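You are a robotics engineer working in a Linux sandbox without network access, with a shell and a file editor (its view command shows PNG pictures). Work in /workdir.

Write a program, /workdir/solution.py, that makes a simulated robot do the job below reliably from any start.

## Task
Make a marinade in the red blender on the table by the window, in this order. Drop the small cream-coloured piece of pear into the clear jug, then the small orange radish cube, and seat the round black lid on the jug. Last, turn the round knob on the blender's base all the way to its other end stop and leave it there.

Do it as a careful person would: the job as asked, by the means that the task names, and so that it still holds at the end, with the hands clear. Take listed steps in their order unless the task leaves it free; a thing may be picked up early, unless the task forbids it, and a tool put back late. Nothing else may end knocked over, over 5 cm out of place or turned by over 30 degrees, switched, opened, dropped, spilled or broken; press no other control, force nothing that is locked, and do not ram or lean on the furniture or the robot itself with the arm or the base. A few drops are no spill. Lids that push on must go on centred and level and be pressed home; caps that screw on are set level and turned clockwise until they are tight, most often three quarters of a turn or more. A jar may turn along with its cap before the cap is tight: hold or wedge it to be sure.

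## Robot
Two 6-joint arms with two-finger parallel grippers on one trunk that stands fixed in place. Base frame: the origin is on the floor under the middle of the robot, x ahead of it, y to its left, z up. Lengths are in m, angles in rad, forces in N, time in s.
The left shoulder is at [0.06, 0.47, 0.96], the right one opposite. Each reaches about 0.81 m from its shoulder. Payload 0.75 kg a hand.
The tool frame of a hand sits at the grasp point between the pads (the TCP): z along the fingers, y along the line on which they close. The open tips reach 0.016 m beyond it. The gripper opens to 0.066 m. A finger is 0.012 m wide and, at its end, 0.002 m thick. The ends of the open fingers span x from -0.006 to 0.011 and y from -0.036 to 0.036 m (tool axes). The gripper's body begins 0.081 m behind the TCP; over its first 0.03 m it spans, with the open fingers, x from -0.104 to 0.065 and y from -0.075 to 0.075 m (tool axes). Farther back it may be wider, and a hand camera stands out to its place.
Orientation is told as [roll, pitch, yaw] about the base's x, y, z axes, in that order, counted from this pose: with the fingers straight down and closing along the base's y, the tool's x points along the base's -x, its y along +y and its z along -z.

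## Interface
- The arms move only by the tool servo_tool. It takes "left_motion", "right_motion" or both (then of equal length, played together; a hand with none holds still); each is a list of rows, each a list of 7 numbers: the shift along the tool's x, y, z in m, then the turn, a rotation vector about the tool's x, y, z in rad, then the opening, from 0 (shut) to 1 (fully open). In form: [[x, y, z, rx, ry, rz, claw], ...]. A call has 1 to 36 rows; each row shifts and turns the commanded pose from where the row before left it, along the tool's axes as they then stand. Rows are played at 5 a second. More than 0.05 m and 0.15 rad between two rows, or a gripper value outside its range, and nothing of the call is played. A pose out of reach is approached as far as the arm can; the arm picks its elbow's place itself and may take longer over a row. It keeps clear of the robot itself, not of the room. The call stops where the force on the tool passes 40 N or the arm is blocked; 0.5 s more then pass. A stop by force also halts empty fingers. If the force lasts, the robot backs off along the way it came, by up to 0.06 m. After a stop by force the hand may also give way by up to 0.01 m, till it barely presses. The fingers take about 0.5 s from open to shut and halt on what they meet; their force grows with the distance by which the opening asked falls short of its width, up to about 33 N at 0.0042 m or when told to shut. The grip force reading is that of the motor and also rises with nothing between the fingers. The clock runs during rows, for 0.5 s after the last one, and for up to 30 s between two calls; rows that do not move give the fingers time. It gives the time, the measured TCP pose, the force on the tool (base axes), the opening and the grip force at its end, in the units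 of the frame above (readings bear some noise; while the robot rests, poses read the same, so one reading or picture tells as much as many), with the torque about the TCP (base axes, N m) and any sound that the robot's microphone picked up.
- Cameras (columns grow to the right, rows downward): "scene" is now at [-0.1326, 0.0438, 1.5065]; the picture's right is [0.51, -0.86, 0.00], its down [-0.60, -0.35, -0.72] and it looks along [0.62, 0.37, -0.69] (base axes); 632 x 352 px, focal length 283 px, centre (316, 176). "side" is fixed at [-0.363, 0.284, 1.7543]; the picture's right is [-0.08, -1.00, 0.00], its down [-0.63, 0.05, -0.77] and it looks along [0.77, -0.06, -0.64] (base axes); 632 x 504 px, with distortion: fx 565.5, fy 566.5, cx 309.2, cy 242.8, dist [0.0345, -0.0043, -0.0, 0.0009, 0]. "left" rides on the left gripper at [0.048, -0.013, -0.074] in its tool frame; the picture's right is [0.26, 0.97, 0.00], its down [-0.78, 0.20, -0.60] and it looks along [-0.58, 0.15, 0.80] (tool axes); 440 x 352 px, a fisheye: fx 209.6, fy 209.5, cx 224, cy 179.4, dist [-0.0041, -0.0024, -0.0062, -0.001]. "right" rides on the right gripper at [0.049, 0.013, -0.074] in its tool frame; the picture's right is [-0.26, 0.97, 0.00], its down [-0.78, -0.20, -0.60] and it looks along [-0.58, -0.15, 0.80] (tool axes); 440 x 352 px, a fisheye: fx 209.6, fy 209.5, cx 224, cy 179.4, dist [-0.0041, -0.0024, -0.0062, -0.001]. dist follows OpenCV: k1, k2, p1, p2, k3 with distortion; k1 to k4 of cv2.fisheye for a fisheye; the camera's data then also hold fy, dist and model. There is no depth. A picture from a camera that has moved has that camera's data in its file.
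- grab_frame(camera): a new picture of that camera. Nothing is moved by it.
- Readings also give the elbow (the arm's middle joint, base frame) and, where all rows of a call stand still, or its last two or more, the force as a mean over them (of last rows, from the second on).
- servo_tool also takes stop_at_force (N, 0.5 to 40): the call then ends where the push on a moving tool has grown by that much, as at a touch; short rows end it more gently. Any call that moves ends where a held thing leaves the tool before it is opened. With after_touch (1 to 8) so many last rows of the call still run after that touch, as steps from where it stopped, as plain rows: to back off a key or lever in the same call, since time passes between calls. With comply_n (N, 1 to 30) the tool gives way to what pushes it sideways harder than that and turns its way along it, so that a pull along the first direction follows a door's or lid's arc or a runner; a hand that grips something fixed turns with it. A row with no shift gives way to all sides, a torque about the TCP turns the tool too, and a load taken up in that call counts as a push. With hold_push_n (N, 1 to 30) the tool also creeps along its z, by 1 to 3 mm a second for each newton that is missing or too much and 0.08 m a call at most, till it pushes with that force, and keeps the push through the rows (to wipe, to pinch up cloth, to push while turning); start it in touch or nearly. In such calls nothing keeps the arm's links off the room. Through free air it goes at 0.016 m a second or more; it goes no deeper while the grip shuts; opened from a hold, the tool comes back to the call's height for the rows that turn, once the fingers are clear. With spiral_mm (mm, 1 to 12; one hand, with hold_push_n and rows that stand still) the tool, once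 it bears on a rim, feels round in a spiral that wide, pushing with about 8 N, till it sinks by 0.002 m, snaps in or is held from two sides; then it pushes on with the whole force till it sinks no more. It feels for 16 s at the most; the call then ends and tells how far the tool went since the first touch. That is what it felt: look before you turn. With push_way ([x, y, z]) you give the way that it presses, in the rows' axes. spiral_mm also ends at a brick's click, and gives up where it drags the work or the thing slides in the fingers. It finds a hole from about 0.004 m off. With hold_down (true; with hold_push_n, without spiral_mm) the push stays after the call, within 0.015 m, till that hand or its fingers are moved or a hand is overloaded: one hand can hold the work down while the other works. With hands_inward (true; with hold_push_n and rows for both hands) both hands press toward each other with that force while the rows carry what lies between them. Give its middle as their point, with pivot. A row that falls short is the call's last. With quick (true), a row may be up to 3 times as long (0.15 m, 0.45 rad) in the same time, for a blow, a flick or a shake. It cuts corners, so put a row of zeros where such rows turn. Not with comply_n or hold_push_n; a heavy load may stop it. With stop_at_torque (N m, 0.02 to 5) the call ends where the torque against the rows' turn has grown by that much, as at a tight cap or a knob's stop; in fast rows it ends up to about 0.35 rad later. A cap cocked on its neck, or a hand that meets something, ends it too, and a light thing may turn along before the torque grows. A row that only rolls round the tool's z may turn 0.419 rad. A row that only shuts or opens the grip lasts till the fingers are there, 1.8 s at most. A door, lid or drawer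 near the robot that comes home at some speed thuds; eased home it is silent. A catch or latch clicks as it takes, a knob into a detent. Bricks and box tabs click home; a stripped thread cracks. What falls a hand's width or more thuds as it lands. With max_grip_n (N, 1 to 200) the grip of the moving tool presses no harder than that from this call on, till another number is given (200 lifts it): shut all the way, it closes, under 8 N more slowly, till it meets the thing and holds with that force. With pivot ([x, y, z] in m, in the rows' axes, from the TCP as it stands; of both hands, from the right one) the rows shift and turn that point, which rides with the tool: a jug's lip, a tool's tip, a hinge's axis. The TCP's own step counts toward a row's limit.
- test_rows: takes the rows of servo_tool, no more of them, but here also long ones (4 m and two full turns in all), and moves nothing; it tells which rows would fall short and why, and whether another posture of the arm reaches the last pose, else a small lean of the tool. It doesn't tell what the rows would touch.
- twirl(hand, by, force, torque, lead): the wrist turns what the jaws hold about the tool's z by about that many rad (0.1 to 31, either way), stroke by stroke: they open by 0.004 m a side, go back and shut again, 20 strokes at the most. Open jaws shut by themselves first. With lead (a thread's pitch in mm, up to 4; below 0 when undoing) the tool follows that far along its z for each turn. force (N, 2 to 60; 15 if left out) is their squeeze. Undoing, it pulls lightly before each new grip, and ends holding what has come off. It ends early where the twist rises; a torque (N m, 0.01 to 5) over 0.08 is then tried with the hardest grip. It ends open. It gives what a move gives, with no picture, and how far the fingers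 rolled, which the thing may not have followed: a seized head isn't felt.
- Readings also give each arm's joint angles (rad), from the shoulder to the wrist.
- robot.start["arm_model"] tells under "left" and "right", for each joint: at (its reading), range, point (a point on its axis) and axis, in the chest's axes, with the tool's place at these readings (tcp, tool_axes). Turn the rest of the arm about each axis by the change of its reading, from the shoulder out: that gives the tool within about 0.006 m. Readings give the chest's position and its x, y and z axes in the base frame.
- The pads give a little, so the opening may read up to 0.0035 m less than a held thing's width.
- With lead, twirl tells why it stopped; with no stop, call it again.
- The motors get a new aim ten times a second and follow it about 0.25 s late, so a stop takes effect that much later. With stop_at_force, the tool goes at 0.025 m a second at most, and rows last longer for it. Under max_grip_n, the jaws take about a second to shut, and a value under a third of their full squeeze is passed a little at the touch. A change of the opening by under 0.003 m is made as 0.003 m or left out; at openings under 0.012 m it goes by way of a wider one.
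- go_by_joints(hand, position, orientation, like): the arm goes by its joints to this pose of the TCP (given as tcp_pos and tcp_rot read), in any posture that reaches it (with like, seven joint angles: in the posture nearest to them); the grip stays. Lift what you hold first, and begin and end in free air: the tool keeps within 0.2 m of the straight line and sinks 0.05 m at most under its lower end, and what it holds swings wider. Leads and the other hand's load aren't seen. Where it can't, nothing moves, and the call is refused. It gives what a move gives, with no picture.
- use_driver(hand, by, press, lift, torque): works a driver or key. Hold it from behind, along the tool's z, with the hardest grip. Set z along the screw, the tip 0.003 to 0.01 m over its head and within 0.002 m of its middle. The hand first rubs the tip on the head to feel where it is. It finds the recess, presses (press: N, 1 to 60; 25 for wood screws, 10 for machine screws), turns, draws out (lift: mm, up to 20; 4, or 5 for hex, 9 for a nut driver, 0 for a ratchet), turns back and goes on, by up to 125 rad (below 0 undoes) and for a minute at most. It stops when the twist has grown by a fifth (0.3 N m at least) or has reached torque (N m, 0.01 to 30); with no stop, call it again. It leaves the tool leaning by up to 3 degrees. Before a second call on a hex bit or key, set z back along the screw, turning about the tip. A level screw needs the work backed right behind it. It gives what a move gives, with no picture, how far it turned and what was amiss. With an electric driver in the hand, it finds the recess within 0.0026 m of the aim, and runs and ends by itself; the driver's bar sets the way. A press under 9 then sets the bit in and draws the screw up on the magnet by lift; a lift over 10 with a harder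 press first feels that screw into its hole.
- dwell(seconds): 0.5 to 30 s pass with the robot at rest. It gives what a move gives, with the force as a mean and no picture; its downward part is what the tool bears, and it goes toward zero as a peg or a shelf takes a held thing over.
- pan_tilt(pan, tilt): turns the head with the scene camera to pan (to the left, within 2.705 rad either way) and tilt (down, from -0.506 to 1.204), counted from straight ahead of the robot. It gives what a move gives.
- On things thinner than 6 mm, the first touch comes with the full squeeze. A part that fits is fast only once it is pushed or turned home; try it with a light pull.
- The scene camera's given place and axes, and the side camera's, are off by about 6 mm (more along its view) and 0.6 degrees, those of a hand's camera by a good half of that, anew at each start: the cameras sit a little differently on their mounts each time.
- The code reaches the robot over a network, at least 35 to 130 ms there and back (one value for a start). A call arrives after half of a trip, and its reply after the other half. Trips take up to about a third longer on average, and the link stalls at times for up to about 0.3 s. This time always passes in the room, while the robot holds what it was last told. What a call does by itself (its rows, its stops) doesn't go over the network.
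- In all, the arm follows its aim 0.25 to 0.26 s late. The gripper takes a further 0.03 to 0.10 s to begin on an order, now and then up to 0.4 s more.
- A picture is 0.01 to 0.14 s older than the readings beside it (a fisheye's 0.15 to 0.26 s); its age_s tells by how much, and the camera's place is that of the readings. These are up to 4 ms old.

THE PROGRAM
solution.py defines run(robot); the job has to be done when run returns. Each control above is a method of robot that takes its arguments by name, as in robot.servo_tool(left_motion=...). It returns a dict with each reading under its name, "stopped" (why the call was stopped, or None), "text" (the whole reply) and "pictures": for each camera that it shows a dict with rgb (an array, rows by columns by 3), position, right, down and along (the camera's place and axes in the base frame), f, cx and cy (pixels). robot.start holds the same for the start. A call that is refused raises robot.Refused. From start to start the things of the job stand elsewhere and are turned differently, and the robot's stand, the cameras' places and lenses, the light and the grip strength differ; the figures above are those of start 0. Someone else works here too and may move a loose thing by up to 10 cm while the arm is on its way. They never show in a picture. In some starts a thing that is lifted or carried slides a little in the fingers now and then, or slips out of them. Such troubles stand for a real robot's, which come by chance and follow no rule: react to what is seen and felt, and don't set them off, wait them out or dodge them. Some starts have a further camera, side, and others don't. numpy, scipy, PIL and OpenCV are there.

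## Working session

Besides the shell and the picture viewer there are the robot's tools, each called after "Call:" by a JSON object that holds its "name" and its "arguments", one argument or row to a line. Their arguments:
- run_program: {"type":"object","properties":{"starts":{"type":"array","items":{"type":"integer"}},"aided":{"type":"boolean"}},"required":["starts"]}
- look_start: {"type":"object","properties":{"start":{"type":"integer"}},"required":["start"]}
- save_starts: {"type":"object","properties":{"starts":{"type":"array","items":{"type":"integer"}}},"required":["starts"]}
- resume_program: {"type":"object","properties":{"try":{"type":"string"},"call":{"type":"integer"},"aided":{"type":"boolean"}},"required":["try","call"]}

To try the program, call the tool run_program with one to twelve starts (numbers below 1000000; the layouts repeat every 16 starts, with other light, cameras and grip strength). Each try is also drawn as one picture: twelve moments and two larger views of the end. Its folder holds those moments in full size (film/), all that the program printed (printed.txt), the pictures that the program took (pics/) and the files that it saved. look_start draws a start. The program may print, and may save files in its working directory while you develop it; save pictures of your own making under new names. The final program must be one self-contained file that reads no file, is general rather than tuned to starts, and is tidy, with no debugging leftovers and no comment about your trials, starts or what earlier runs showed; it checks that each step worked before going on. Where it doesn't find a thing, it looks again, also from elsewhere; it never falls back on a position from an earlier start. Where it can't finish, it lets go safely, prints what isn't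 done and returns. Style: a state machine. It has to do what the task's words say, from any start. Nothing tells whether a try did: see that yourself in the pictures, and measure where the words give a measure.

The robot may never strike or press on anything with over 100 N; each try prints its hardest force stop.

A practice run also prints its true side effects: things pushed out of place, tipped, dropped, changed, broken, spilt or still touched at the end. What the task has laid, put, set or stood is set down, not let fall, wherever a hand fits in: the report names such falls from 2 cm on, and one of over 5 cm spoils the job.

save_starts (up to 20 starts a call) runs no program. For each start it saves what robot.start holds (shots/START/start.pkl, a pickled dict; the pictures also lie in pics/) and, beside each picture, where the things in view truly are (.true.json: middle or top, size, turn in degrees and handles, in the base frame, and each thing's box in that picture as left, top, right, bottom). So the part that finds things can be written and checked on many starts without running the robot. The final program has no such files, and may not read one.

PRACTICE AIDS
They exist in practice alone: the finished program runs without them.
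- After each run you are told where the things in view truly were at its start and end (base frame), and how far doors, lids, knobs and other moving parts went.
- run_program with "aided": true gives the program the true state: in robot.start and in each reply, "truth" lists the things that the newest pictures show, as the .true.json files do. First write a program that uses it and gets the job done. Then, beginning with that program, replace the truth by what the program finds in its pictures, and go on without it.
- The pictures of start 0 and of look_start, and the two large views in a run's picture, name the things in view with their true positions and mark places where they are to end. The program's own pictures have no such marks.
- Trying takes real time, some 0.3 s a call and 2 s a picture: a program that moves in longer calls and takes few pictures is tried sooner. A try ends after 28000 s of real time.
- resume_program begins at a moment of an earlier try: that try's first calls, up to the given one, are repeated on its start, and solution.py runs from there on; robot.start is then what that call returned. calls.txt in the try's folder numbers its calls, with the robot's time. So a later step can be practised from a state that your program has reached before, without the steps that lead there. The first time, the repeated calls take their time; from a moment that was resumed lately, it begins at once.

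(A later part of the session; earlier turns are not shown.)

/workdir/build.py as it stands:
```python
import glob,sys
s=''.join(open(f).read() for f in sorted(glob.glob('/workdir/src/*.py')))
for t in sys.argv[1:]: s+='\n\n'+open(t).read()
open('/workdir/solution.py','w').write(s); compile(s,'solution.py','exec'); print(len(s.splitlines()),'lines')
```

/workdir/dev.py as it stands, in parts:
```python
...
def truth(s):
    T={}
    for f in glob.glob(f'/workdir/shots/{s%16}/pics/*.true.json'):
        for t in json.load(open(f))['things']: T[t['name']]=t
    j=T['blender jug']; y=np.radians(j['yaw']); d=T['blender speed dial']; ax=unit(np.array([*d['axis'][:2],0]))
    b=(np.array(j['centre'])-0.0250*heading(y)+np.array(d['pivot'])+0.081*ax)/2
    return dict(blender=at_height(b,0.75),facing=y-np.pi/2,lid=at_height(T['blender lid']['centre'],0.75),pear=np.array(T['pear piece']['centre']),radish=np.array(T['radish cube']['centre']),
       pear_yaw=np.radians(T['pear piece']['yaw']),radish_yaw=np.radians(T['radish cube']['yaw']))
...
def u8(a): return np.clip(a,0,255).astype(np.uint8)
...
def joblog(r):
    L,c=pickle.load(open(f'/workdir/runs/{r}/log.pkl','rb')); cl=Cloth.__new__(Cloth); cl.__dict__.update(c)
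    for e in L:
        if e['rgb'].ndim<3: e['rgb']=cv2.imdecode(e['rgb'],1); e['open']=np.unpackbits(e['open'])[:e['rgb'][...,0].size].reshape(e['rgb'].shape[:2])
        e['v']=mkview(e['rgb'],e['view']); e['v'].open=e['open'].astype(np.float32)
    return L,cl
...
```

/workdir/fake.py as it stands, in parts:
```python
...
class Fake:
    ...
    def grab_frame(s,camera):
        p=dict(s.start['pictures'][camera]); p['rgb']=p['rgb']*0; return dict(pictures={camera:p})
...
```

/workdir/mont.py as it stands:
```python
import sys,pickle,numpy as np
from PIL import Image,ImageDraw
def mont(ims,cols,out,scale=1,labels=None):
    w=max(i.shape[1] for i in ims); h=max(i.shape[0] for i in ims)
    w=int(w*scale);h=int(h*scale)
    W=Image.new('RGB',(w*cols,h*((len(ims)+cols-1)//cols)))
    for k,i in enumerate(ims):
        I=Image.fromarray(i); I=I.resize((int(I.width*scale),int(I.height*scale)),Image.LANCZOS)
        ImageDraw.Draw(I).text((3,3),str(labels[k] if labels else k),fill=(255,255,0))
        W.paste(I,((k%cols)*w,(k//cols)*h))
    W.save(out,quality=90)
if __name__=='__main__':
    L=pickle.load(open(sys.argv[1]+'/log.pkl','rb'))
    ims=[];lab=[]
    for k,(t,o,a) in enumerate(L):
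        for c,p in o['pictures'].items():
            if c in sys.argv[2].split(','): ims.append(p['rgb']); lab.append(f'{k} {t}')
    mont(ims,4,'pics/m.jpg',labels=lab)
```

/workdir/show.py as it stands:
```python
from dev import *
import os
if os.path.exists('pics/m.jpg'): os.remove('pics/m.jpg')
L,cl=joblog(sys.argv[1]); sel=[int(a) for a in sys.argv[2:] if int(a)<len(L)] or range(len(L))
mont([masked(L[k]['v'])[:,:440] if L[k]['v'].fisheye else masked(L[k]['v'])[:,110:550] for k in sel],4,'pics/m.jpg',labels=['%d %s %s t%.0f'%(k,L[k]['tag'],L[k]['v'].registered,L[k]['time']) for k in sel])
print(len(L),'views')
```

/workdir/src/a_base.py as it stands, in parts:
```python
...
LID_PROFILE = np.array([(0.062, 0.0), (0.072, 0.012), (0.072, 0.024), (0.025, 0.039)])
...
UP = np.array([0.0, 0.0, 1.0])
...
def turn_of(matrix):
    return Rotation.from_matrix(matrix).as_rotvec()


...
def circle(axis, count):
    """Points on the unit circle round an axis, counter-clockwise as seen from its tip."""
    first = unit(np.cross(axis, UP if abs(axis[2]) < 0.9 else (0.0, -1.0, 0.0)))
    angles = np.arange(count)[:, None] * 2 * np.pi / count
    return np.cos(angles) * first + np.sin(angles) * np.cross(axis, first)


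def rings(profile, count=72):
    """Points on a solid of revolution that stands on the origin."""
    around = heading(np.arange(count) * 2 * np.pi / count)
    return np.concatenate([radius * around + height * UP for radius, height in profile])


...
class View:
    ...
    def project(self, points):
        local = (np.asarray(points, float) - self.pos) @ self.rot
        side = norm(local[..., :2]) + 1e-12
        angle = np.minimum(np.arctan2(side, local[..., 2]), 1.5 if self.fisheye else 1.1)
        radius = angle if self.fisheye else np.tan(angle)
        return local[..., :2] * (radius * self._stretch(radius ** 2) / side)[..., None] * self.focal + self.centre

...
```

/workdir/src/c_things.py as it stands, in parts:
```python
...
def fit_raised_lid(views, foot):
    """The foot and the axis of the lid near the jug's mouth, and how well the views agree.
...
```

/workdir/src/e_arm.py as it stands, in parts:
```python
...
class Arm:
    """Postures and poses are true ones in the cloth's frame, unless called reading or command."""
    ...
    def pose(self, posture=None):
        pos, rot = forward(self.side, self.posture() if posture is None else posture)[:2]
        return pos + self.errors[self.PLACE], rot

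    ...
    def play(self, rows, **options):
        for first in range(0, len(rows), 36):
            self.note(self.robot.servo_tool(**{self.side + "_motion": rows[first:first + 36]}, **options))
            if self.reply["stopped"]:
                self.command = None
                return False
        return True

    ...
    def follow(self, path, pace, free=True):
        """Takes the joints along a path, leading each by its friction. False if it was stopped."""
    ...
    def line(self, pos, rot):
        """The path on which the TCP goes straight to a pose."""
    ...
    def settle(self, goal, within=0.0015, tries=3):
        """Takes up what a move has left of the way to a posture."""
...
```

Call:
{"name": "run_program", "arguments": {
  "starts": [2,6]
}}

```text
start 2: the program ran to its end; ended at 224 s after 142 calls; force stops 0; side effects: none; picture: runs/016_start2/film.png
truly, at the start (base frame, m): pear piece middle [0.294, 0.178, 0.759], turned -164.0 degrees; blender jug middle [0.515, 0.08, 1.003], turned -93.0 degrees; radish cube middle [0.352, 0.074, 0.76], turned 13.0 degrees; blender lid middle [0.493, 0.302, 0.769], turned -160.0 degrees; blender speed dial middle [0.424, 0.11, 0.835], turned to 0.0 degrees (shut 0.0, open 120.0)
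truly, at the end (base frame, m): pear piece middle [0.546, 0.099, 0.937], turned -170.0 degrees; blender jug middle [0.515, 0.08, 1.003], turned -93.0 degrees; radish cube middle [0.494, 0.129, 0.935], turned -58.0 degrees; blender lid middle [0.514, 0.104, 1.112], turned -177.0 degrees; blender speed dial middle [0.424, 0.11, 0.835], turned to 120.0 degrees (shut 0.0, open 120.0)
truly, parts that move: blender speed dial turns from 0 (shut) to 120 (open) degrees: 0 at the start, 0 to 120 on the way, 120 at the end; blender drive turns from 0 (shut) to 180 (open) degrees: 0 at the start, 0 to 61377.4 on the way, 61377.4 at the end
survey [pear] t0 v0 c0 None
find [pear] t21 v5 c14 left
   see pear at [297.1, 182.8] [(0.92, [-0.4, -1.1]), (0.92, [-0.4, -1.1])]
pick_piece [pear] t29 v7 c19 left
   see pear at [296.7, 181.7] [(0.88, [1.0, 1.6]), (0.8, [1.0, 1.6])]
   grip 0.0208 tilt 0
carry_piece [pear] t44 v8 c26 left
drop_piece [pear] t50 v9 c29 left
   ~ 52.6 heard: thud
   warmth n261 14.0
find [radish] t53 v12 c34 left
   see radish at [352.1, 78.6] [(1.12, [1.3, -1.8]), (1.12, [1.3, -1.8])]
pick_piece [radish] t62 v14 c40 left
   see radish at [353.4, 76.8] [(1.12, [-0.6, 0.8]), (1.12, [-0.6, 0.8])]
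   grip 0.0218 tilt 15
carry_piece [radish] t78 v15 c49 left
drop_piece [radish] t87 v16 c53 left
   ~ 89.4 heard: thud
   warmth n261 64.1
find [lid] t89 v19 c58 left
   see lid at [494.0, 303.4] [(0.8, [1.6, 0.7])]
pick_lid [lid] t96 v21 c62 left
   lidfit [-0.5, 2.1, -1.2] 0.66
   press short [1.4, -0.4, 2.0] F [-7.8, 2.2, 8.8]
   grip 0.0498 tilt 50
carry_lid [lid] t111 v23 c72 left
align_lid [lid] t120 v24 c75 left
   lid rel mouth [1.6, 2.1, 31.4] rel guess [1.1, 2.1, 0.0] lean 0.5 cams 2 agree 0.75 F [7.3, -4.2, -2.3]
   lid rel mouth [0.0, 0.4, 8.1] rel guess [0.6, 0.6, -0.5] lean 1.0 cams 2 agree 0.72 F [11.2, -8.8, 2.1]
press_lid [lid] t131 v30 c88 left
   press short [-0.2, -0.2, 3.2] F [16.3, -13.6, 7.0]
   press short [-0.1, 0.8, 12.2] F [15.1, -11.2, 10.1]
   lid rel mouth [-1.8, 0.0, -12.2] rel guess [-1.8, 0.0, 0.8] lean 0.8 cams 2 agree 0.78 F [10.3, -7.9, 1.6]
check_lid [lid] t144 v32 c99 left
   lid rel mouth [-2.3, -0.8, -12.3] rel guess [-2.3, -0.8, 0.7] lean 0.5 cams 2 agree 0.78 F [11.0, -1.5, 8.2]
reach_dial [dial] t149 v35 c104 left
   dial 0 clarity 0.75
   dial 1 clarity 0.71
turn_dial [dial] t171 v39 c119 left
   grip 0.0327 tilt 66
   ~ 181.3 heard: click
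   dial 62 clarity 0.66
turn_dial [dial] t185 v40 c125 left
   grip 0.0324 tilt 66
   ~ 206.4 heard: click
   dial 121 clarity 0.82
check_dial [dial] t210 v41 c135 left
   dial 121 clarity 0.63
finish [] t213 v43 c139 left
The job is done.
cpu 21 calls 142 blender ([519.1, 109.1], np.float64(177.0))

start 6: the program ran to its end; ended at 422 s after 302 calls; force stops 0; side effects: none; picture: runs/016_start6/film.png
truly, at the start (base frame, m): pear piece middle [0.469, -0.013, 0.759], turned -15.0 degrees; blender jug middle [0.579, -0.14, 1.003], turned -137.0 degrees; radish cube middle [0.534, 0.026, 0.76], turned 9.0 degrees; blender lid middle [0.658, 0.151, 0.769], turned -65.0 degrees; blender speed dial middle [0.535, -0.055, 0.835], turned to 0.0 degrees (shut 0.0, open 120.0)
truly, at the end (base frame, m): pear piece middle [0.62, -0.105, 0.936], turned -142.0 degrees; blender jug middle [0.577, -0.139, 1.003], turned -134.0 degrees; radish cube middle [0.572, -0.095, 0.933], turned 37.0 degrees; blender lid middle [0.591, -0.121, 1.112], turned -102.0 degrees; blender speed dial middle [0.533, -0.054, 0.835], turned to 120.0 degrees (shut 0.0, open 120.0)
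truly, parts that move: blender speed dial turns from 0 (shut) to 120 (open) degrees: 0 at the start, 0 to 120 on the way, 120 at the end; blender drive turns from 0 (shut) to 180 (open) degrees: 0 at the start, 0 to 0 on the way, 0 at the end
1.8, 2.3] lean 1.6 cams 2 agree 0.57 F [23.8, 15.4, 8.2]
   lid rel mouth [-0.6, -0.3, 8.8] rel guess [-0.0, -0.2, -0.3] lean 0.4 cams 2 agree 0.49 F [2.2, 2.3, 6.7]
press_lid [lid] t252 v55 c177 right
   press short [2.6, 0.4, 8.7] F [12.0, 8.0, 14.8]
   press short [2.2, -0.7, 23.6] F [18.6, 10.0, 22.1]
   lid rel mouth [-0.8, -3.0, -11.4] rel guess [-0.8, -3.0, 1.6] lean 2.9 cams 2 agree 0.54 F [-1.5, -3.7, 5.3]
align_lid [lid] t262 v57 c184 right
   lid rel mouth [5.6, 8.0, 19.3] rel guess [5.5, 8.0, -1.5] lean 3.7 cams 2 agree 0.48 F [-19.9, -12.8, -11.7]
   lid rel mouth [-3.1, -7.3, 11.0] rel guess [-3.8, -8.0, 0.0] lean 5.4 cams 2 agree 0.48 F [22.3, 13.7, 8.6]
   lid rel mouth [-4.5, -1.2, 12.1] rel guess [-4.7, -1.3, 1.5] lean 1.2 cams 2 agree 0.55 F [21.5, 14.2, 6.7]
   lid rel mouth [1.1, -1.0, 6.8] rel guess [1.4, 0.4, -0.3] lean 0.8 cams 2 agree 0.54 F [-17.7, -10.3, -9.4]
press_lid [lid] t278 v69 c208 right
   press short [0.1, 1.4, 9.6] F [11.3, 8.2, 15.1]
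   press short [-1.4, 0.1, 43.6] F [12.9, 9.0, 31.1]
   lid rel mouth [-2.8, -0.8, -3.2] rel guess [-2.8, -0.8, 9.8] lean 4.0 cams 2 agree 0.48 F [7.7, 3.9, 9.2]
align_lid [lid] t288 v71 c215 right
   lid rel mouth [5.7, 6.2, 21.1] rel guess [5.7, 6.2, 0.5] lean 2.0 cams 2 agree 0.47 F [-18.5, -13.0, -11.6]
   lid rel mouth [-5.6, -7.7, 3.6] rel guess [-5.8, -6.9, -6.3] lean 7.7 cams 2 agree 0.48 F [20.5, 11.2, 4.6]
   lid rel mouth [-4.8, -0.7, 7.9] rel guess [-3.9, -2.6, -1.1] lean 0.7 cams 2 agree 0.51 F [-3.5, -2.1, 1.5]
   lid rel mouth [-1.5, -1.2, 12.2] rel guess [-1.9, -0.7, 1.9] lean 1.0 cams 2 agree 0.51 F [20.5, 12.1, 3.8]
press_lid [lid] t306 v83 c240 right
   press short [-1.3, 1.3, 8.8] F [7.7, 6.1, 11.6]
   press short [-2.8, -0.3, 47.6] F [8.9, 1.2, 28.6]
   lid rel mouth [-1.7, -0.2, -11.6] rel guess [-1.7, -0.2, 1.4] lean 2.1 cams 2 agree 0.62 F [5.2, 0.9, 6.2]
check_lid [lid] t321 v85 c250 right
   lid rel mouth [-1.7, -0.4, -13.2] rel guess [-1.7, -0.4, -0.2] lean 1.4 cams 2 agree 0.62 F [-10.3, 0.5, -13.7]
reach_dial [dial] t330 v88 c258 right
   dial -0 clarity 0.73
   dial 0 clarity 0.65
turn_dial [dial] t359 v92 c278 left
   grip 0.0317 tilt 59
   ~ 373.7 heard: click
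   dial 70 clarity 0.71
turn_dial [dial] t376 v93 c284 left
   grip 0.0327 tilt 59
   ~ 406.4 heard: click
   dial 119 clarity 0.57
check_dial [dial] t409 v94 c294 left
   dial 119 clarity 0.83
finish [] t413 v96 c299 left
The job is done.
cpu 27 calls 302 blender ([606.3, -130.4], np.float64(132.6))
```

```bash
cd /workdir; head -62 runs/016_start6/printed.txt | cut -c1-170; python3 show.py 016_start6 49 50 55 56 57 58 60 61 69 70 83 84
```

```text
survey [pear] t0 v0 c0 None
find [pear] t21 v5 c14 right
   see pear at [477.4, -19.7] [(1.04, [0.9, 1.1]), (1.04, [0.9, 1.1])]
pick_piece [pear] t33 v7 c19 right
   see pear at [478.3, -18.6] [(1.06, [-0.4, 0.0]), (1.03, [-0.4, 0.0])]
   grip 0.0212 tilt 30
carry_piece [pear] t48 v8 c28 right
drop_piece [pear] t56 v9 c30 right
   ~ 59.6 heard: thud
   warmth n261 35.4
find [radish] t60 v12 c35 right
   see radish at [540.8, 22.9] [(1.07, [1.0, -2.8]), (1.06, [1.0, -2.8])]
pick_piece [radish] t67 v14 c40 right
   see radish at [541.8, 20.1] [(0.84, [1.8, 0.9])]
   grip 0.0216 tilt 55
carry_piece [radish] t84 v15 c49 right
drop_piece [radish] t93 v16 c54 right
   ~ 95.6 heard: thud
   warmth n261 64.1
find [lid] t96 v19 c59 right
   see lid at [663.2, 141.5] [(0.91, [4.9, 1.5])]
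pick_lid [lid] t123 v24 c76 left
   lidfit [-1.7, 1.2, -0.7] 0.43
   press short [1.6, -0.2, 1.1] F [0.5, -0.3, 4.8]
   grip 0.0504 tilt 46
carry_lid [lid] t142 v26 c87 left
hand_over [lid] t142 v27 c88 left
   press short [0.2, -1.6, 4.0] F [-10.4, 21.6, 6.9]
find [lid] t180 v27 c108 right
   see lid at [407.3, -129.4] [(0.85, [3.5, 0.3])]
pick_lid [lid] t190 v29 c115 right
   lidfit [-1.2, 1.1, -1.1] 0.63
   press short [0.7, 0.6, 0.5] F [-8.2, -7.4, 9.9]
   grip 0.0501 tilt 55
carry_lid [lid] t208 v31 c127 right
align_lid [lid] t218 v32 c132 right
   lid rel mouth [0.5, 6.4, 32.7] rel guess [1.9, 6.5, 2.0] lean 0.9 cams 2 agree 0.62 F [-14.0, -8.7, -7.4]
   lid rel mouth [2.6, -6.2, 9.4] rel guess [3.0, -5.6, -1.8] lean 1.7 cams 2 agree 0.49 F [25.7, 16.4, 10.8]
   lid rel mouth [-1.6, 0.8, 11.3] rel guess [-1.4, 0.3, 0.7] lean 0.5 cams 2 agree 0.53 F [22.3, 14.3, 9.5]
press_lid [lid] t230 v41 c148 right
   press short [-3.3, 0.4, 15.6] F [20.9, 15.2, 12.0]
   press short [-0.6, 1.7, 19.8] F [9.5, 7.1, 19.5]
   lid rel mouth [0.9, 2.0, -5.3] rel guess [0.9, 2.0, 7.7] lean 4.1 cams 2 agree 0.50 F [-6.4, -2.9, 1.0]
align_lid [lid] t240 v43 c156 right
   lid rel mouth [6.8, 9.0, 20.7] rel guess [7.4, 8.0, -0.8] lean 3.7 cams 2 agree 0.52 F [-19.4, -10.5, -12.3]
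   lid rel mouth [-3.5, -8.4, 9.5] rel guess [-3.3, -8.8, -2.0] lean 4.8 cams 2 agree 0.48 F [22.8, 15.6, 9.5]
   lid rel mouth [-4.3, -2.8, 12.8] rel guess [-4.6, -1.8, 2.3] lean 1.6 cams 2 agree 0.57 F [23.8, 15.4, 8.2]
   lid rel mouth [-0.6, -0.3, 8.8] rel guess [-0.0, -0.2, -0.3] lean 0.4 cams 2 agree 0.49 F [2.2, 2.3, 6.7]
press_lid [lid] t252 v55 c177 right
   press short [2.6, 0.4, 8.7] F [12.0, 8.0, 14.8]
   press short [2.2, -0.7, 23.6] F [18.6, 10.0, 22.1]
   lid rel mouth [-0.8, -3.0, -11.4] rel guess [-0.8, -3.0, 1.6] lean 2.9 cams 2 agree 0.54 F [-1.5, -3.7, 5.3]
align_lid [lid] t262 v57 c184 right
   lid rel mouth [5.6, 8.0, 19.3] rel guess [5.5, 8.0, -1.5] lean 3.7 cams 2 agree 0.48 F [-19.9, -12.8, -11.7]
   lid rel mouth [-3.1, -7.3, 11.0] rel guess [-3.8, -8.0, 0.0] lean 5.4 cams 2 agree 0.48 F [22.3, 13.7, 8.6]
   lid rel mouth [-4.5, -1.2, 12.1] rel guess [-4.7, -1.3, 1.5] lean 1.2 cams 2 agree 0.55 F [21.5, 14.2, 6.7]
   lid rel mouth [1.1, -1.0, 6.8] rel guess [1.4, 0.4, -0.3] lean 0.8 cams 2 agree 0.54 F [-17.7, -10.3, -9.4]
press_lid [lid] t278 v69 c208 right
   press short [0.1, 1.4, 9.6] F [11.3, 8.2, 15.1]
   press short [-1.4, 0.1, 43.6] F [12.9, 9.0, 31.1]
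   lid rel mouth [-2.8, -0.8, -3.2] rel guess [-2.8, -0.8, 9.8] lean 4.0 cams 2 agree 0.48 F [7.7, 3.9, 9.2]
align_lid [lid] t288 v71 c215 right
96 views
```

View /workdir/runs/016_start6/film.png

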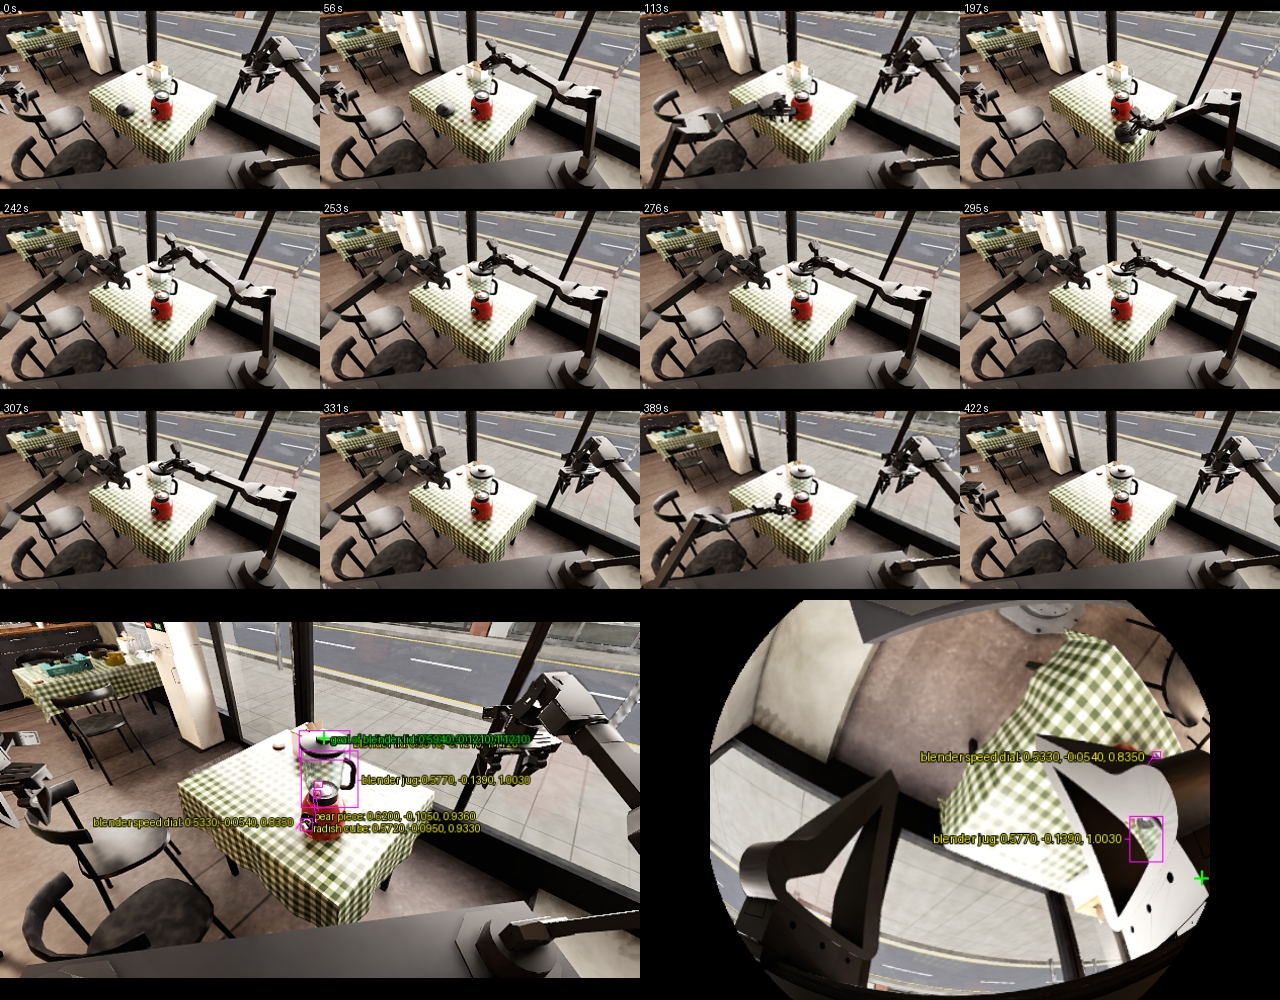

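View /workdir/pics/m.jpg

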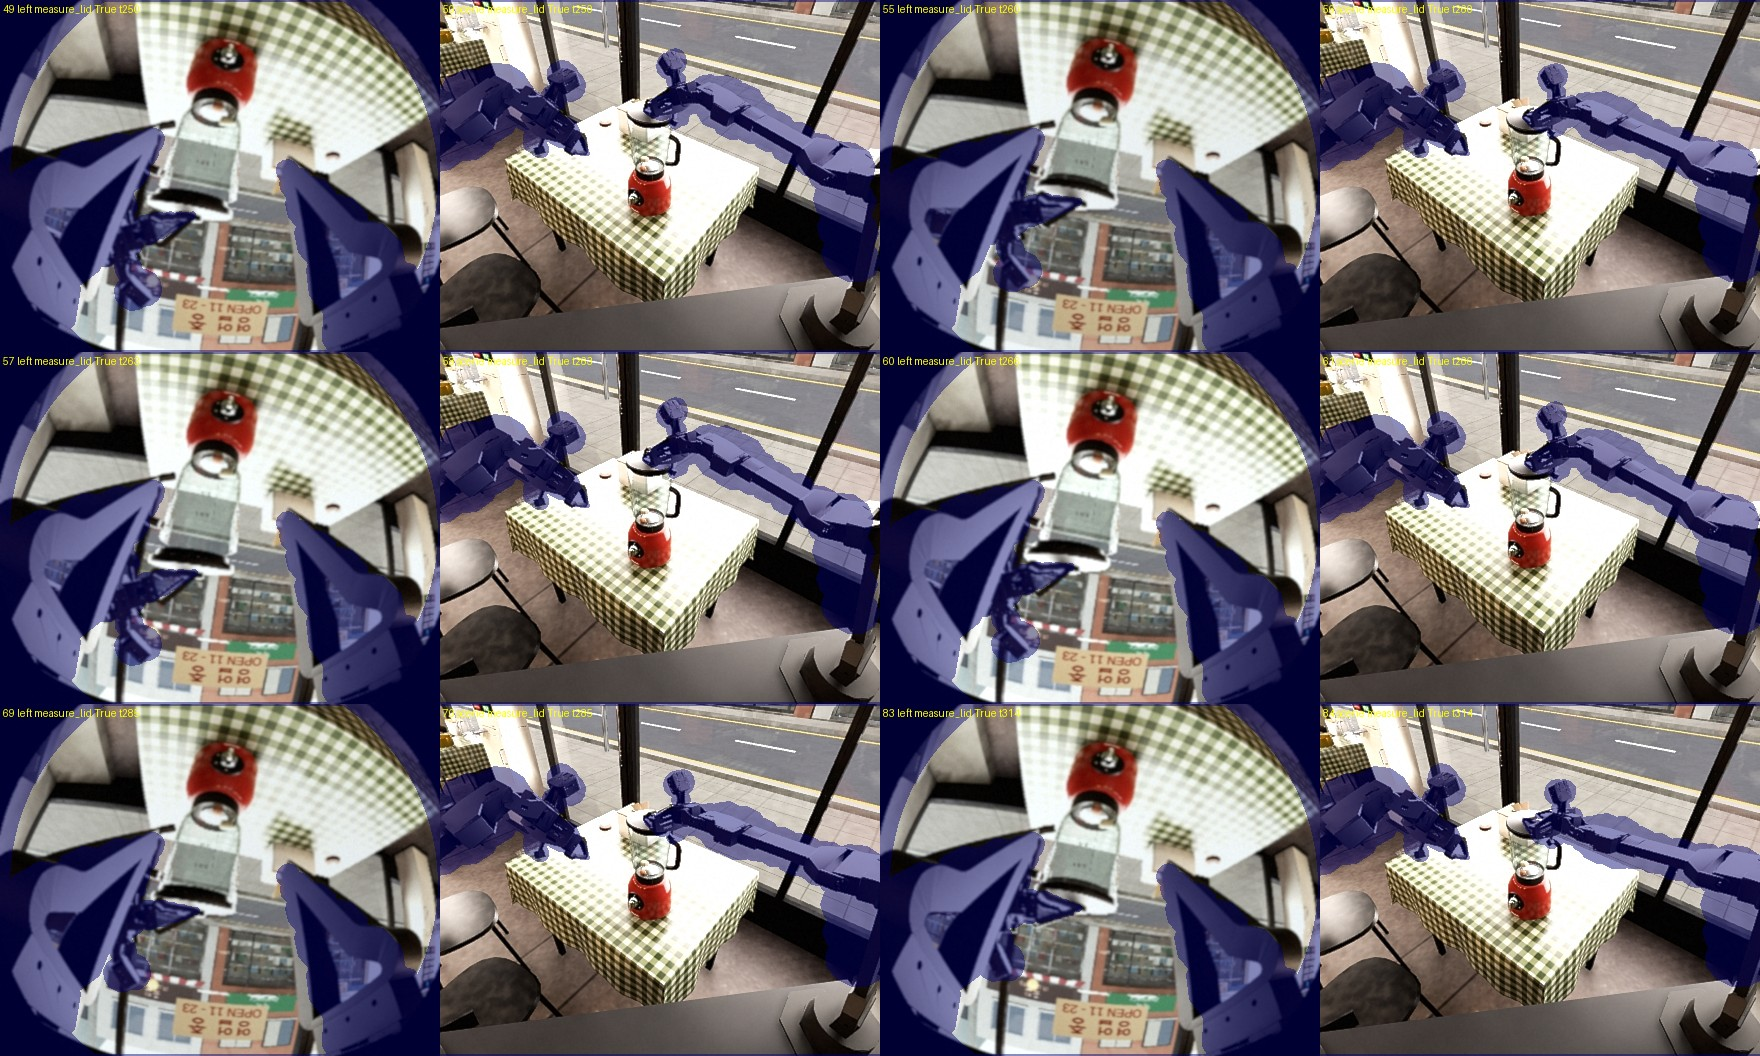

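Call:
{"name": "run_program", "arguments": {
  "starts": [6],
  "aided": true
}}

```text
start 6: the program ran to its end; ended at 376 s after 243 calls; force stops 0; side effects: none; picture: runs/017_start6/film.png
truly, at the start (base frame, m): pear piece middle [0.469, -0.013, 0.759], turned -15.0 degrees; blender jug middle [0.579, -0.14, 1.003], turned -137.0 degrees; radish cube middle [0.534, 0.026, 0.76], turned 9.0 degrees; blender lid middle [0.658, 0.151, 0.769], turned -65.0 degrees; blender speed dial middle [0.535, -0.055, 0.835], turned to 0.0 degrees (shut 0.0, open 120.0)
truly, at the end (base frame, m): pear piece middle [0.622, -0.105, 0.939], turned -163.0 degrees; blender jug middle [0.578, -0.14, 1.003], turned -136.0 degrees; radish cube middle [0.591, -0.116, 0.943], turned 28.0 degrees; blender lid middle [0.594, -0.123, 1.112], turned -103.0 degrees; blender speed dial middle [0.535, -0.055, 0.835], turned to 120.0 degrees (shut 0.0, open 120.0)
truly, parts that move: blender speed dial turns from 0 (shut) to 120 (open) degrees: 0 at the start, 0 to 120 on the way, 120 at the end; blender drive turns from 0 (shut) to 180 (open) degrees: 0 at the start, 0 to 0 on the way, 0 at the end
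.4, 1.1])]
pick_lid [lid] t136 v24 c85 left
   lidfit [-1.6, 0.8, -0.7] 0.41
   press short [1.8, 0.3, 2.3] F [-14.5, 8.2, 4.6]
   grip 0.0504 tilt 46
carry_lid [lid] t155 v26 c97 left
hand_over [lid] t155 v27 c98 left
   press short [0.9, -1.2, 4.2] F [-8.3, 15.8, 7.7]
find [lid] t186 v27 c112 right
   see lid at [409.3, -128.8] [(0.89, [2.5, 0.6])]
pick_lid [lid] t192 v29 c116 right
   lidfit [-1.4, 0.7, -1.0] 0.57
   press short [0.5, -0.1, 0.6] F [-8.7, -6.8, 10.2]
   grip 0.0504 tilt 55
carry_lid [lid] t213 v31 c129 right
align_lid [lid] t223 v32 c134 right
   lid rel mouth [8.4, 1.2, 29.8] rel guess [8.1, 3.5, 0.5] lean 1.4 cams 2 agree 0.57 F [-22.3, -14.0, -14.2]
   lid rel mouth [-2.5, -2.2, 9.5] rel guess [-3.1, -2.6, 0.1] lean 1.2 cams 2 agree 0.58 F [25.0, 16.8, 10.4]
   lid rel mouth [2.6, -0.8, 7.2] rel guess [1.4, -0.4, -0.3] lean 0.2 cams 2 agree 0.58 F [-7.6, -5.9, -2.1]
   lid rel mouth [-1.8, -0.0, 10.4] rel guess [-1.6, -0.7, 0.7] lean 0.6 cams 2 agree 0.60 F [13.4, 6.5, 0.5]
press_lid [lid] t244 v44 c160 right
   press short [-2.3, 1.5, 14.0] F [21.8, 13.7, 10.5]
   press short [0.3, 1.9, 20.7] F [13.6, 10.0, 21.4]
   lid rel mouth [2.7, 2.5, -4.2] rel guess [2.7, 2.5, 8.8] lean 2.3 cams 2 agree 0.54 F [1.8, 0.1, 5.7]
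align_lid [lid] t255 v46 c168 right
   lid rel mouth [8.5, 6.0, 20.3] rel guess [8.4, 5.2, -2.7] lean 2.7 cams 2 agree 0.49 F [-21.8, -13.1, -14.8]
   lid rel mouth [-9.1, -4.9, 12.6] rel guess [-9.2, -5.7, 1.6] lean 3.2 cams 2 agree 0.53 F [3.1, 2.6, 7.6]
   lid rel mouth [0.8, -0.5, 9.8] rel guess [-0.0, -0.7, 0.4] lean 0.8 cams 2 agree 0.52 F [2.0, 1.2, 6.7]
press_lid [lid] t263 v55 c183 right
   press short [-0.4, -1.4, 10.0] F [17.2, 11.4, 6.5]
   press short [1.8, -0.1, 24.0] F [18.7, 12.1, 21.4]
   lid rel mouth [-0.2, -1.8, -13.3] rel guess [-0.2, -1.8, -0.3] lean 1.8 cams 2 agree 0.53 F [-1.7, -2.1, 3.6]
check_lid [lid] t279 v57 c194 right
   lid rel mouth [0.4, -0.5, -13.3] rel guess [0.4, -0.5, -0.3] lean 1.4 cams 2 agree 0.66 F [-10.7, 0.3, -12.3]
reach_dial [dial] t286 v60 c201 right
   dial -1 clarity 0.68
   dial -1 clarity 0.65
turn_dial [dial] t312 v64 c219 left
   grip 0.0324 tilt 59
   ~ 327.1 heard: click
   dial 63 clarity 0.74
turn_dial [dial] t329 v65 c225 left
   grip 0.0327 tilt 59
   ~ 359.6 heard: click
   dial 117 clarity 0.55
check_dial [dial] t362 v66 c235 left
   dial 120 clarity 0.83
finish [] t365 v68 c239 left
The job is done.
cpu 25 calls 243 blender ([606.2, -130.5], np.float64(132.5))
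```

```bash
cd /workdir && cat > t_q.py <<'E'
from dev import *
r=sys.argv[1]; L,cl=joblog(r); s=int(r.split('start')[1]); T=truth(s)
first=True
for i,e in enumerate(L):
    if e['tag']=='scene measure_lid':
        t={x['name']:x for x in e['truth']}.get('blender lid')
        if first: print(t); first=False
        off=e['blender'][0]-T['blender']
        (p,R),w=e['arms'][e['arm']]
        c=np.array(t['centre']); 
        f,a,g=fit_raised_lid([L[i-1]['v'],e['v']],c+off-0.019*UP)
        mouth=e['blender'][0]+0.355*UP
        mm=lambda v:(v*1000).round(1)
        print(i,e['stack'][1][:5],'true',mm(c+off-0.019*UP-mouth),{k:v for k,v in t.items() if k in('tilt','lean','up','axes')},'meas',mm(f-mouth),np.degrees(a[:2]).round(1),'%.2f'%g,'true in tool',mm((c+off-p)@R),'tilt %.1f'%np.degrees(np.arccos(-R[2,2])),'roll %.1f'%np.degrees(R[2,1]),w)
E
python3 t_q.py 017_start6
```

```text
{'name': 'blender lid', 'centre': [0.597, -0.123, 1.155], 'size': [0.148, 0.144, 0.039], 'yaw': -108.0, 'tilt': 0, 'foot_top_z': [1.135, 1.175], 'handles': [[0.597, -0.123, 1.168]]}
33 align true [-0.3  0.5 31. ] {'tilt': 0} meas [ 2.3  4.2 31.6] [-0.  -0.2] 0.56 true in tool [13.1  2.7 17.4] tilt 55.1 roll -0.3 0.0504
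36 align true [-8.3 -0.5 11. ] {'tilt': 1} meas [-3.4 -2.2  9.6] [0.3 1.1] 0.57 true in tool [12.8  3.  17. ] tilt 55.3 roll 0.9 0.0504
39 align true [-4.3  0.5  9. ] {'tilt': 2} meas [ 1.7 -0.8  7.3] [-0.3 -0.3] 0.61 true in tool [12.8  2.6 17.1] tilt 56.0 roll 1.7 0.0504
42 align true [-7.3  2.5 11. ] {'tilt': 2} meas [-2.2  0.2 10.5] [-0.6 -0. ] 0.59 true in tool [13.2  3.1 17.5] tilt 56.2 roll 1.8 0.0504
45 press true [-4.3  4.5 -2. ] {'tilt': 4} meas [ 2.2  2.7 -4.1] [ 2.3 -0.6] 0.55 true in tool [12.8  2.6 16.6] tilt 59.4 roll 3.3 0.0501
47 align true [-6.3  2.5 24. ] {'tilt': 4} meas [ 1.   2.1 23. ] [3.7 1.2] 0.47 true in tool [13.6  3.  16.3] tilt 56.2 roll 2.0 0.0501
50 align true [-15.3  -3.5  14. ] {'tilt': 1} meas [-10.1  -5.   12.6] [0.9 2.9] 0.51 true in tool [13.7  1.7 16.1] tilt 58.0 roll -0.6 0.0497
53 align true [-5.3  0.5 10. ] {'tilt': 2} meas [ 0.6 -0.   9.6] [0.4 0.6] 0.49 true in tool [14.3  1.4 16.6] tilt 60.2 roll 1.3 0.0497
56 press true [ -4.3   0.5 -12. ] {'tilt': 0} meas [  0.2  -1.5 -13.3] [-1.2  1.4] 0.58 true in tool [14.7  1.5 15.2] tilt 64.1 roll 0.4 0.0497
58 check true [ -3.3   0.5 -12. ] {'tilt': 0} meas [ -0.2  -0.6 -13.1] [-0.7  1.3] 0.66 true in tool [-300.9  339.6   44. ] tilt 0.6 roll 0.3 0.0655
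```

```bash
cd /workdir; cat > t_r.py <<'E'
from dev import *
ims=[];lab=[]
for r in ['014_start2']+['015_start%d'%k for k in (0,1,3,4,5,7,8)]:
    L,cl=joblog(r)
    S=[e for e in L if e['tag']==e['arm'].__str__()+' seat_lid']
    for e in S[:1]:
        (p,R),w=e['arms'][e['arm']]; v=e['v']; im=np.ascontiguousarray(u8(v.rgb)); foot=p+R@e['held']
        for prof,c in (([LID_PROFILE[2]],(255,255,0)),([LID_PROFILE[3]],(0,255,255))):
            for u in v.project(foot+rings(prof,90)): cv2.circle(im,(int(u[0]*16),int(u[1]*16)),14,c,-1,cv2.LINE_AA,4)
        ims.append(im); lab.append('%s reg %s tilt %.0f'%(r,v.registered,np.degrees(np.arccos(-R[2,2]))))
mont(ims,4,'pics/m.jpg',labels=lab)
E
python3 t_r.py
```

```text
(no output)
```

View /workdir/pics/m.jpg

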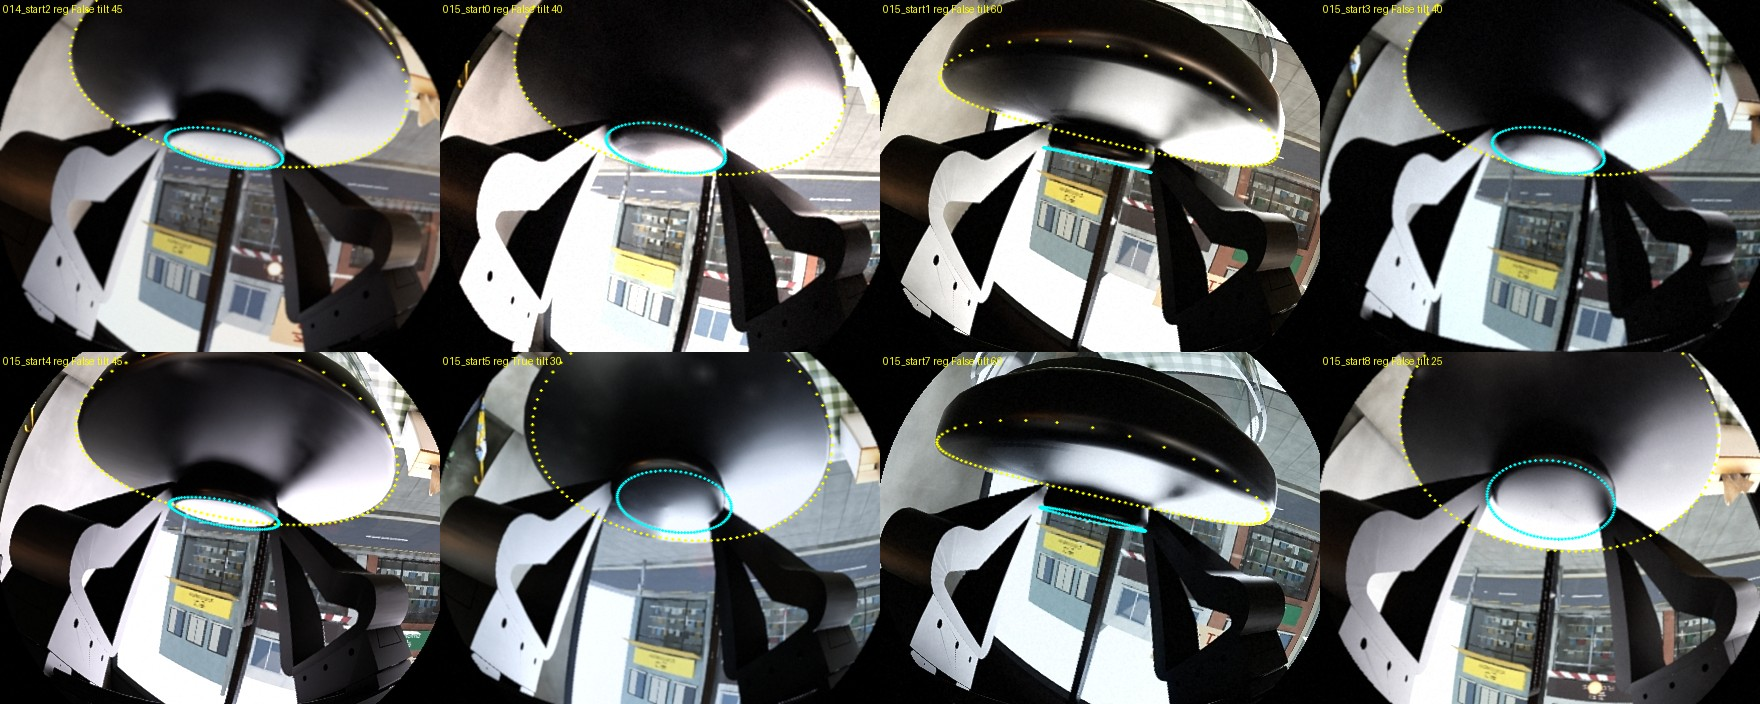

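```bash
cd /workdir && sed -n 130,136p runs/017_start6/calls.txt | cut -c1-120; cat > exp/spiral.py <<'E'
np.set_printoptions(precision=1,suppress=True,linewidth=200)
SIDE='right'; AXIS=np.array([0.5945,-0.1225,1.105])
def run(robot):
    arm=Arm(robot,SIDE); arm.claw=0
    def tr():
        T={t['name']:t for t in robot.grab_frame(camera='scene')['truth']}
        l=T['blender lid']; j=T['blender jug']
        return np.array(l['centre'])-0.019*UP-AXIS, 'tilt %s jug %s %s %s'%(l['tilt'],j['centre'],j['yaw'],j['tilt'])
    def slide(p,R,pace=arm.SLOW,free=True):
        path=arm.line(p,R); arm.follow(path,pace,free); free and arm.settle(path[-1])
    R=arm.pose()[1]
    for off in [(0,0),(6,0),(-6,0),(0,6),(0,-6),(-7,7)]:
        aim=np.array([*off,5])/1000
        for _ in range(2):
            slide(arm.pose()[0]+aim-tr()[0],R)
        o,s=tr(); print('== off',off,'hover',o*1000,s)
        p=arm.pose()[0]
        slide(p-0.02*UP,R,arm.CREEP,False)
        o,s=tr(); print('   down',o*1000,s,arm.reply[SIDE+'_force'])
        t=arm.reply['time']
        arm.play([[0.0]*7]*10,hold_push_n=12,spiral_mm=8,push_way=(-UP@arm.pose()[1]).tolist())
        print('   ',[l for l in arm.reply['text'].splitlines() if not l.startswith(('left_','right_','chest','head','time','truth'))][:3],arm.reply['stopped'],round(arm.reply['time']-t,1))
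        o,s=tr(); print('   spiral',o*1000,s,arm.reply[SIDE+'_force'],'turn',np.degrees(turn_of(R.T@arm.pose()[1])))
        arm.command=None
        R=arm.pose()[1] if o[2]<-0.011 else R
        slide(arm.pose()[0]+0.035*UP,R)
        o,s=tr(); print('   up',o*1000,s,arm.width)
E
python3 build.py exp/spiral.py
```

```text
130 212.8 s grab_frame
131 219.6 s servo_tool
132 220.8 s servo_tool
133 222.0 s servo_tool
134 223.2 s servo_tool
135 227.3 s servo_tool
136 228.5 s servo_tool
1749 lines
```

Call:
{"name": "resume_program", "arguments": {
  "try": "017_start6",
  "call": 134,
  "aided": true
}}

```text
start 6: the program ran to its end; ended at 408 s after 96 calls; force stops 0; side effects: blender lid is still touched; picture: runs/018_start6/film.png
truly, at the start (base frame, m): pear piece middle [0.469, -0.013, 0.759], turned -15.0 degrees; blender jug middle [0.579, -0.14, 1.003], turned -137.0 degrees; radish cube middle [0.534, 0.026, 0.76], turned 9.0 degrees; blender lid middle [0.658, 0.151, 0.769], turned -65.0 degrees; blender speed dial middle [0.535, -0.055, 0.835], turned to 0.0 degrees (shut 0.0, open 120.0)
truly, at the end (base frame, m): pear piece middle [0.627, -0.102, 0.938], turned -157.0 degrees; blender jug middle [0.586, -0.14, 1.003], turned -132.0 degrees; radish cube middle [0.596, -0.115, 0.943], turned 33.0 degrees; blender lid middle [0.594, -0.116, 1.159], turned -105.0 degrees; blender speed dial middle [0.535, -0.055, 0.835], turned to 0.0 degrees (shut 0.0, open 120.0); blender middle [0.597, -0.123, 0.825], turned -137.0 degrees
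truly, parts that move: blender speed dial turns from 0 (shut) to 120 (open) degrees: 0 at the start, 0 to 0 on the way, 0 at the end
[-0.0039, -0.003, -0.0019]'] None 18.7
   spiral [ -1.5  -3.5 -11. ] tilt 1 jug [0.578, -0.143, 1.003] -137.0 1 [-6.4, -8.6, 10.6] turn [ 0.8 -5.8  0.4]
   up [-2.5 -4.5 22. ] tilt 5 jug [0.58, -0.143, 1.003] -137.0 0 0.0497
== off (-6, 0) hover [-5.5  0.5  3. ] tilt 5 jug [0.58, -0.143, 1.003] -137.0 0
   down [-6.5 -1.5  0. ] tilt 3 jug [0.58, -0.143, 1.003] -136.0 0 [18.5, 12.5, 10.4]
    ["right joints allow a turn about the tool's z of: [3.142, -2.967]", 'the right tool went since the first touch: [0.0038, 0.0015, -0.0059]'] None 17.9
   spiral [-3.5  1.5 -4. ] tilt 6 jug [0.58, -0.142, 1.003] -135.0 1 [-0.6, 0.1, 22.3] turn [-2.3 -7.3  0.8]
   up [-4.5 -1.5 31. ] tilt 12 jug [0.58, -0.143, 1.003] -135.0 0 0.0499
== off (0, 6) hover [1.5 5.5 5. ] tilt 12 jug [0.581, -0.142, 1.003] -134.0 0
   down [-1.5  6.5  1. ] tilt 10 jug [0.584, -0.141, 1.003] -130.0 0 [18.7, 10.5, 9.8]
    ["right joints allow a turn about the tool's z of: [2.793, -3.142]", 'the right tool went since the first touch: [-0.0034, -0.0049, -0.0049]'] None 18.2
   spiral [-5.5  3.5 -4. ] tilt 7 jug [0.582, -0.141, 1.003] -130.0 1 [16.3, 10.3, 21.0] turn [-0.5 -7.4  4.5]
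   up [-5.5 -0.5 29. ] tilt 11 jug [0.584, -0.141, 1.003] -130.0 0 0.0497
== off (0, -6) hover [-0.5 -6.5  5. ] tilt 11 jug [0.584, -0.141, 1.003] -130.0 0
   down [-0.5 -7.5 -1. ] tilt 8 jug [0.583, -0.141, 1.003] -131.0 0 [18.9, 12.7, 10.5]
    ["right joints allow a turn about the tool's z of: [2.793, -3.316]", 'the right tool went since the first touch: [0.0055, 0.006, -0.0109]', 'stopped in row 10 (right hand): it sank and bears again, or is held from two sides; the commanded pose is now the measured one'] stopped in row 10 (right hand): it sank and bears again, or is held from two sides; the commanded pose is now the measured one 15.7
   spiral [  5.5  -0.5 -12. ] tilt 0 jug [0.584, -0.142, 1.003] -133.0 0 [-3.1, -0.4, -0.7] turn [ 1.4 -7.5  0.9]
   up [ 5.5 -1.5 22. ] tilt 0 jug [0.584, -0.142, 1.003] -133.0 0 0.0497
== off (-7, 7) hover [-7.5  5.5  5. ] tilt 0 jug [0.584, -0.142, 1.003] -133.0 0
   down [-5.5  6.5  0. ] tilt 2 jug [0.584, -0.142, 1.003] -133.0 0 [11.3, 9.7, 17.4]
    ["right joints allow a turn about the tool's z of: [2.618, -3.491]", 'the right tool went since the first touch: [0.0051, 0.0017, -0.0003]'] None 16.9
   spiral [-0.5  7.5  0. ] tilt 2 jug [0.586, -0.14, 1.003] -132.0 0 [-1.3, 4.4, 19.7] turn [-0.3 -3.7  1.2]
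   up [-0.5  6.5 34. ] tilt 5 jug [0.586, -0.14, 1.003] -132.0 0 0.0497
```

```bash
cd /workdir && head -9 runs/018_start6/printed.txt | cut -c1-260
```

```text
== off (0, 0) hover [-0.5 -0.5  6. ] tilt 0 jug [0.579, -0.14, 1.003] -137.0 0
   down [ -0.5  -2.5 -11. ] tilt 0 jug [0.579, -0.14, 1.003] -137.0 0 [24.0, 14.9, 8.5]
    ["right joints allow a turn about the tool's z of: [2.967, -3.142]", 'the right tool went since the first touch: [-0.0005, 0.0007, -0.0013]'] None 18.6
   spiral [ -2.5  -1.5 -12. ] tilt 0 jug [0.578, -0.141, 1.003] -137.0 0 [-11.3, -12.1, 7.6] turn [ 0.8 -7.   0.3]
   up [-1.5 -1.5 23. ] tilt 1 jug [0.578, -0.141, 1.003] -137.0 0 0.0499
== off (6, 0) hover [5.5 0.5 6. ] tilt 1 jug [0.578, -0.141, 1.003] -137.0 0
   down [ 4.5  0.5 -9. ] tilt 1 jug [0.578, -0.141, 1.003] -137.0 0 [22.0, 13.1, 7.8]
    ["right joints allow a turn about the tool's z of: [2.793, -3.142]", 'the right tool went since the first touch: [-0.0039, -0.003, -0.0019]'] None 18.7
   spiral [ -1.5  -3.5 -11. ] tilt 1 jug [0.578, -0.143, 1.003] -137.0 1 [-6.4, -8.6, 10.6] turn [ 0.8 -5.8  0.4]
```

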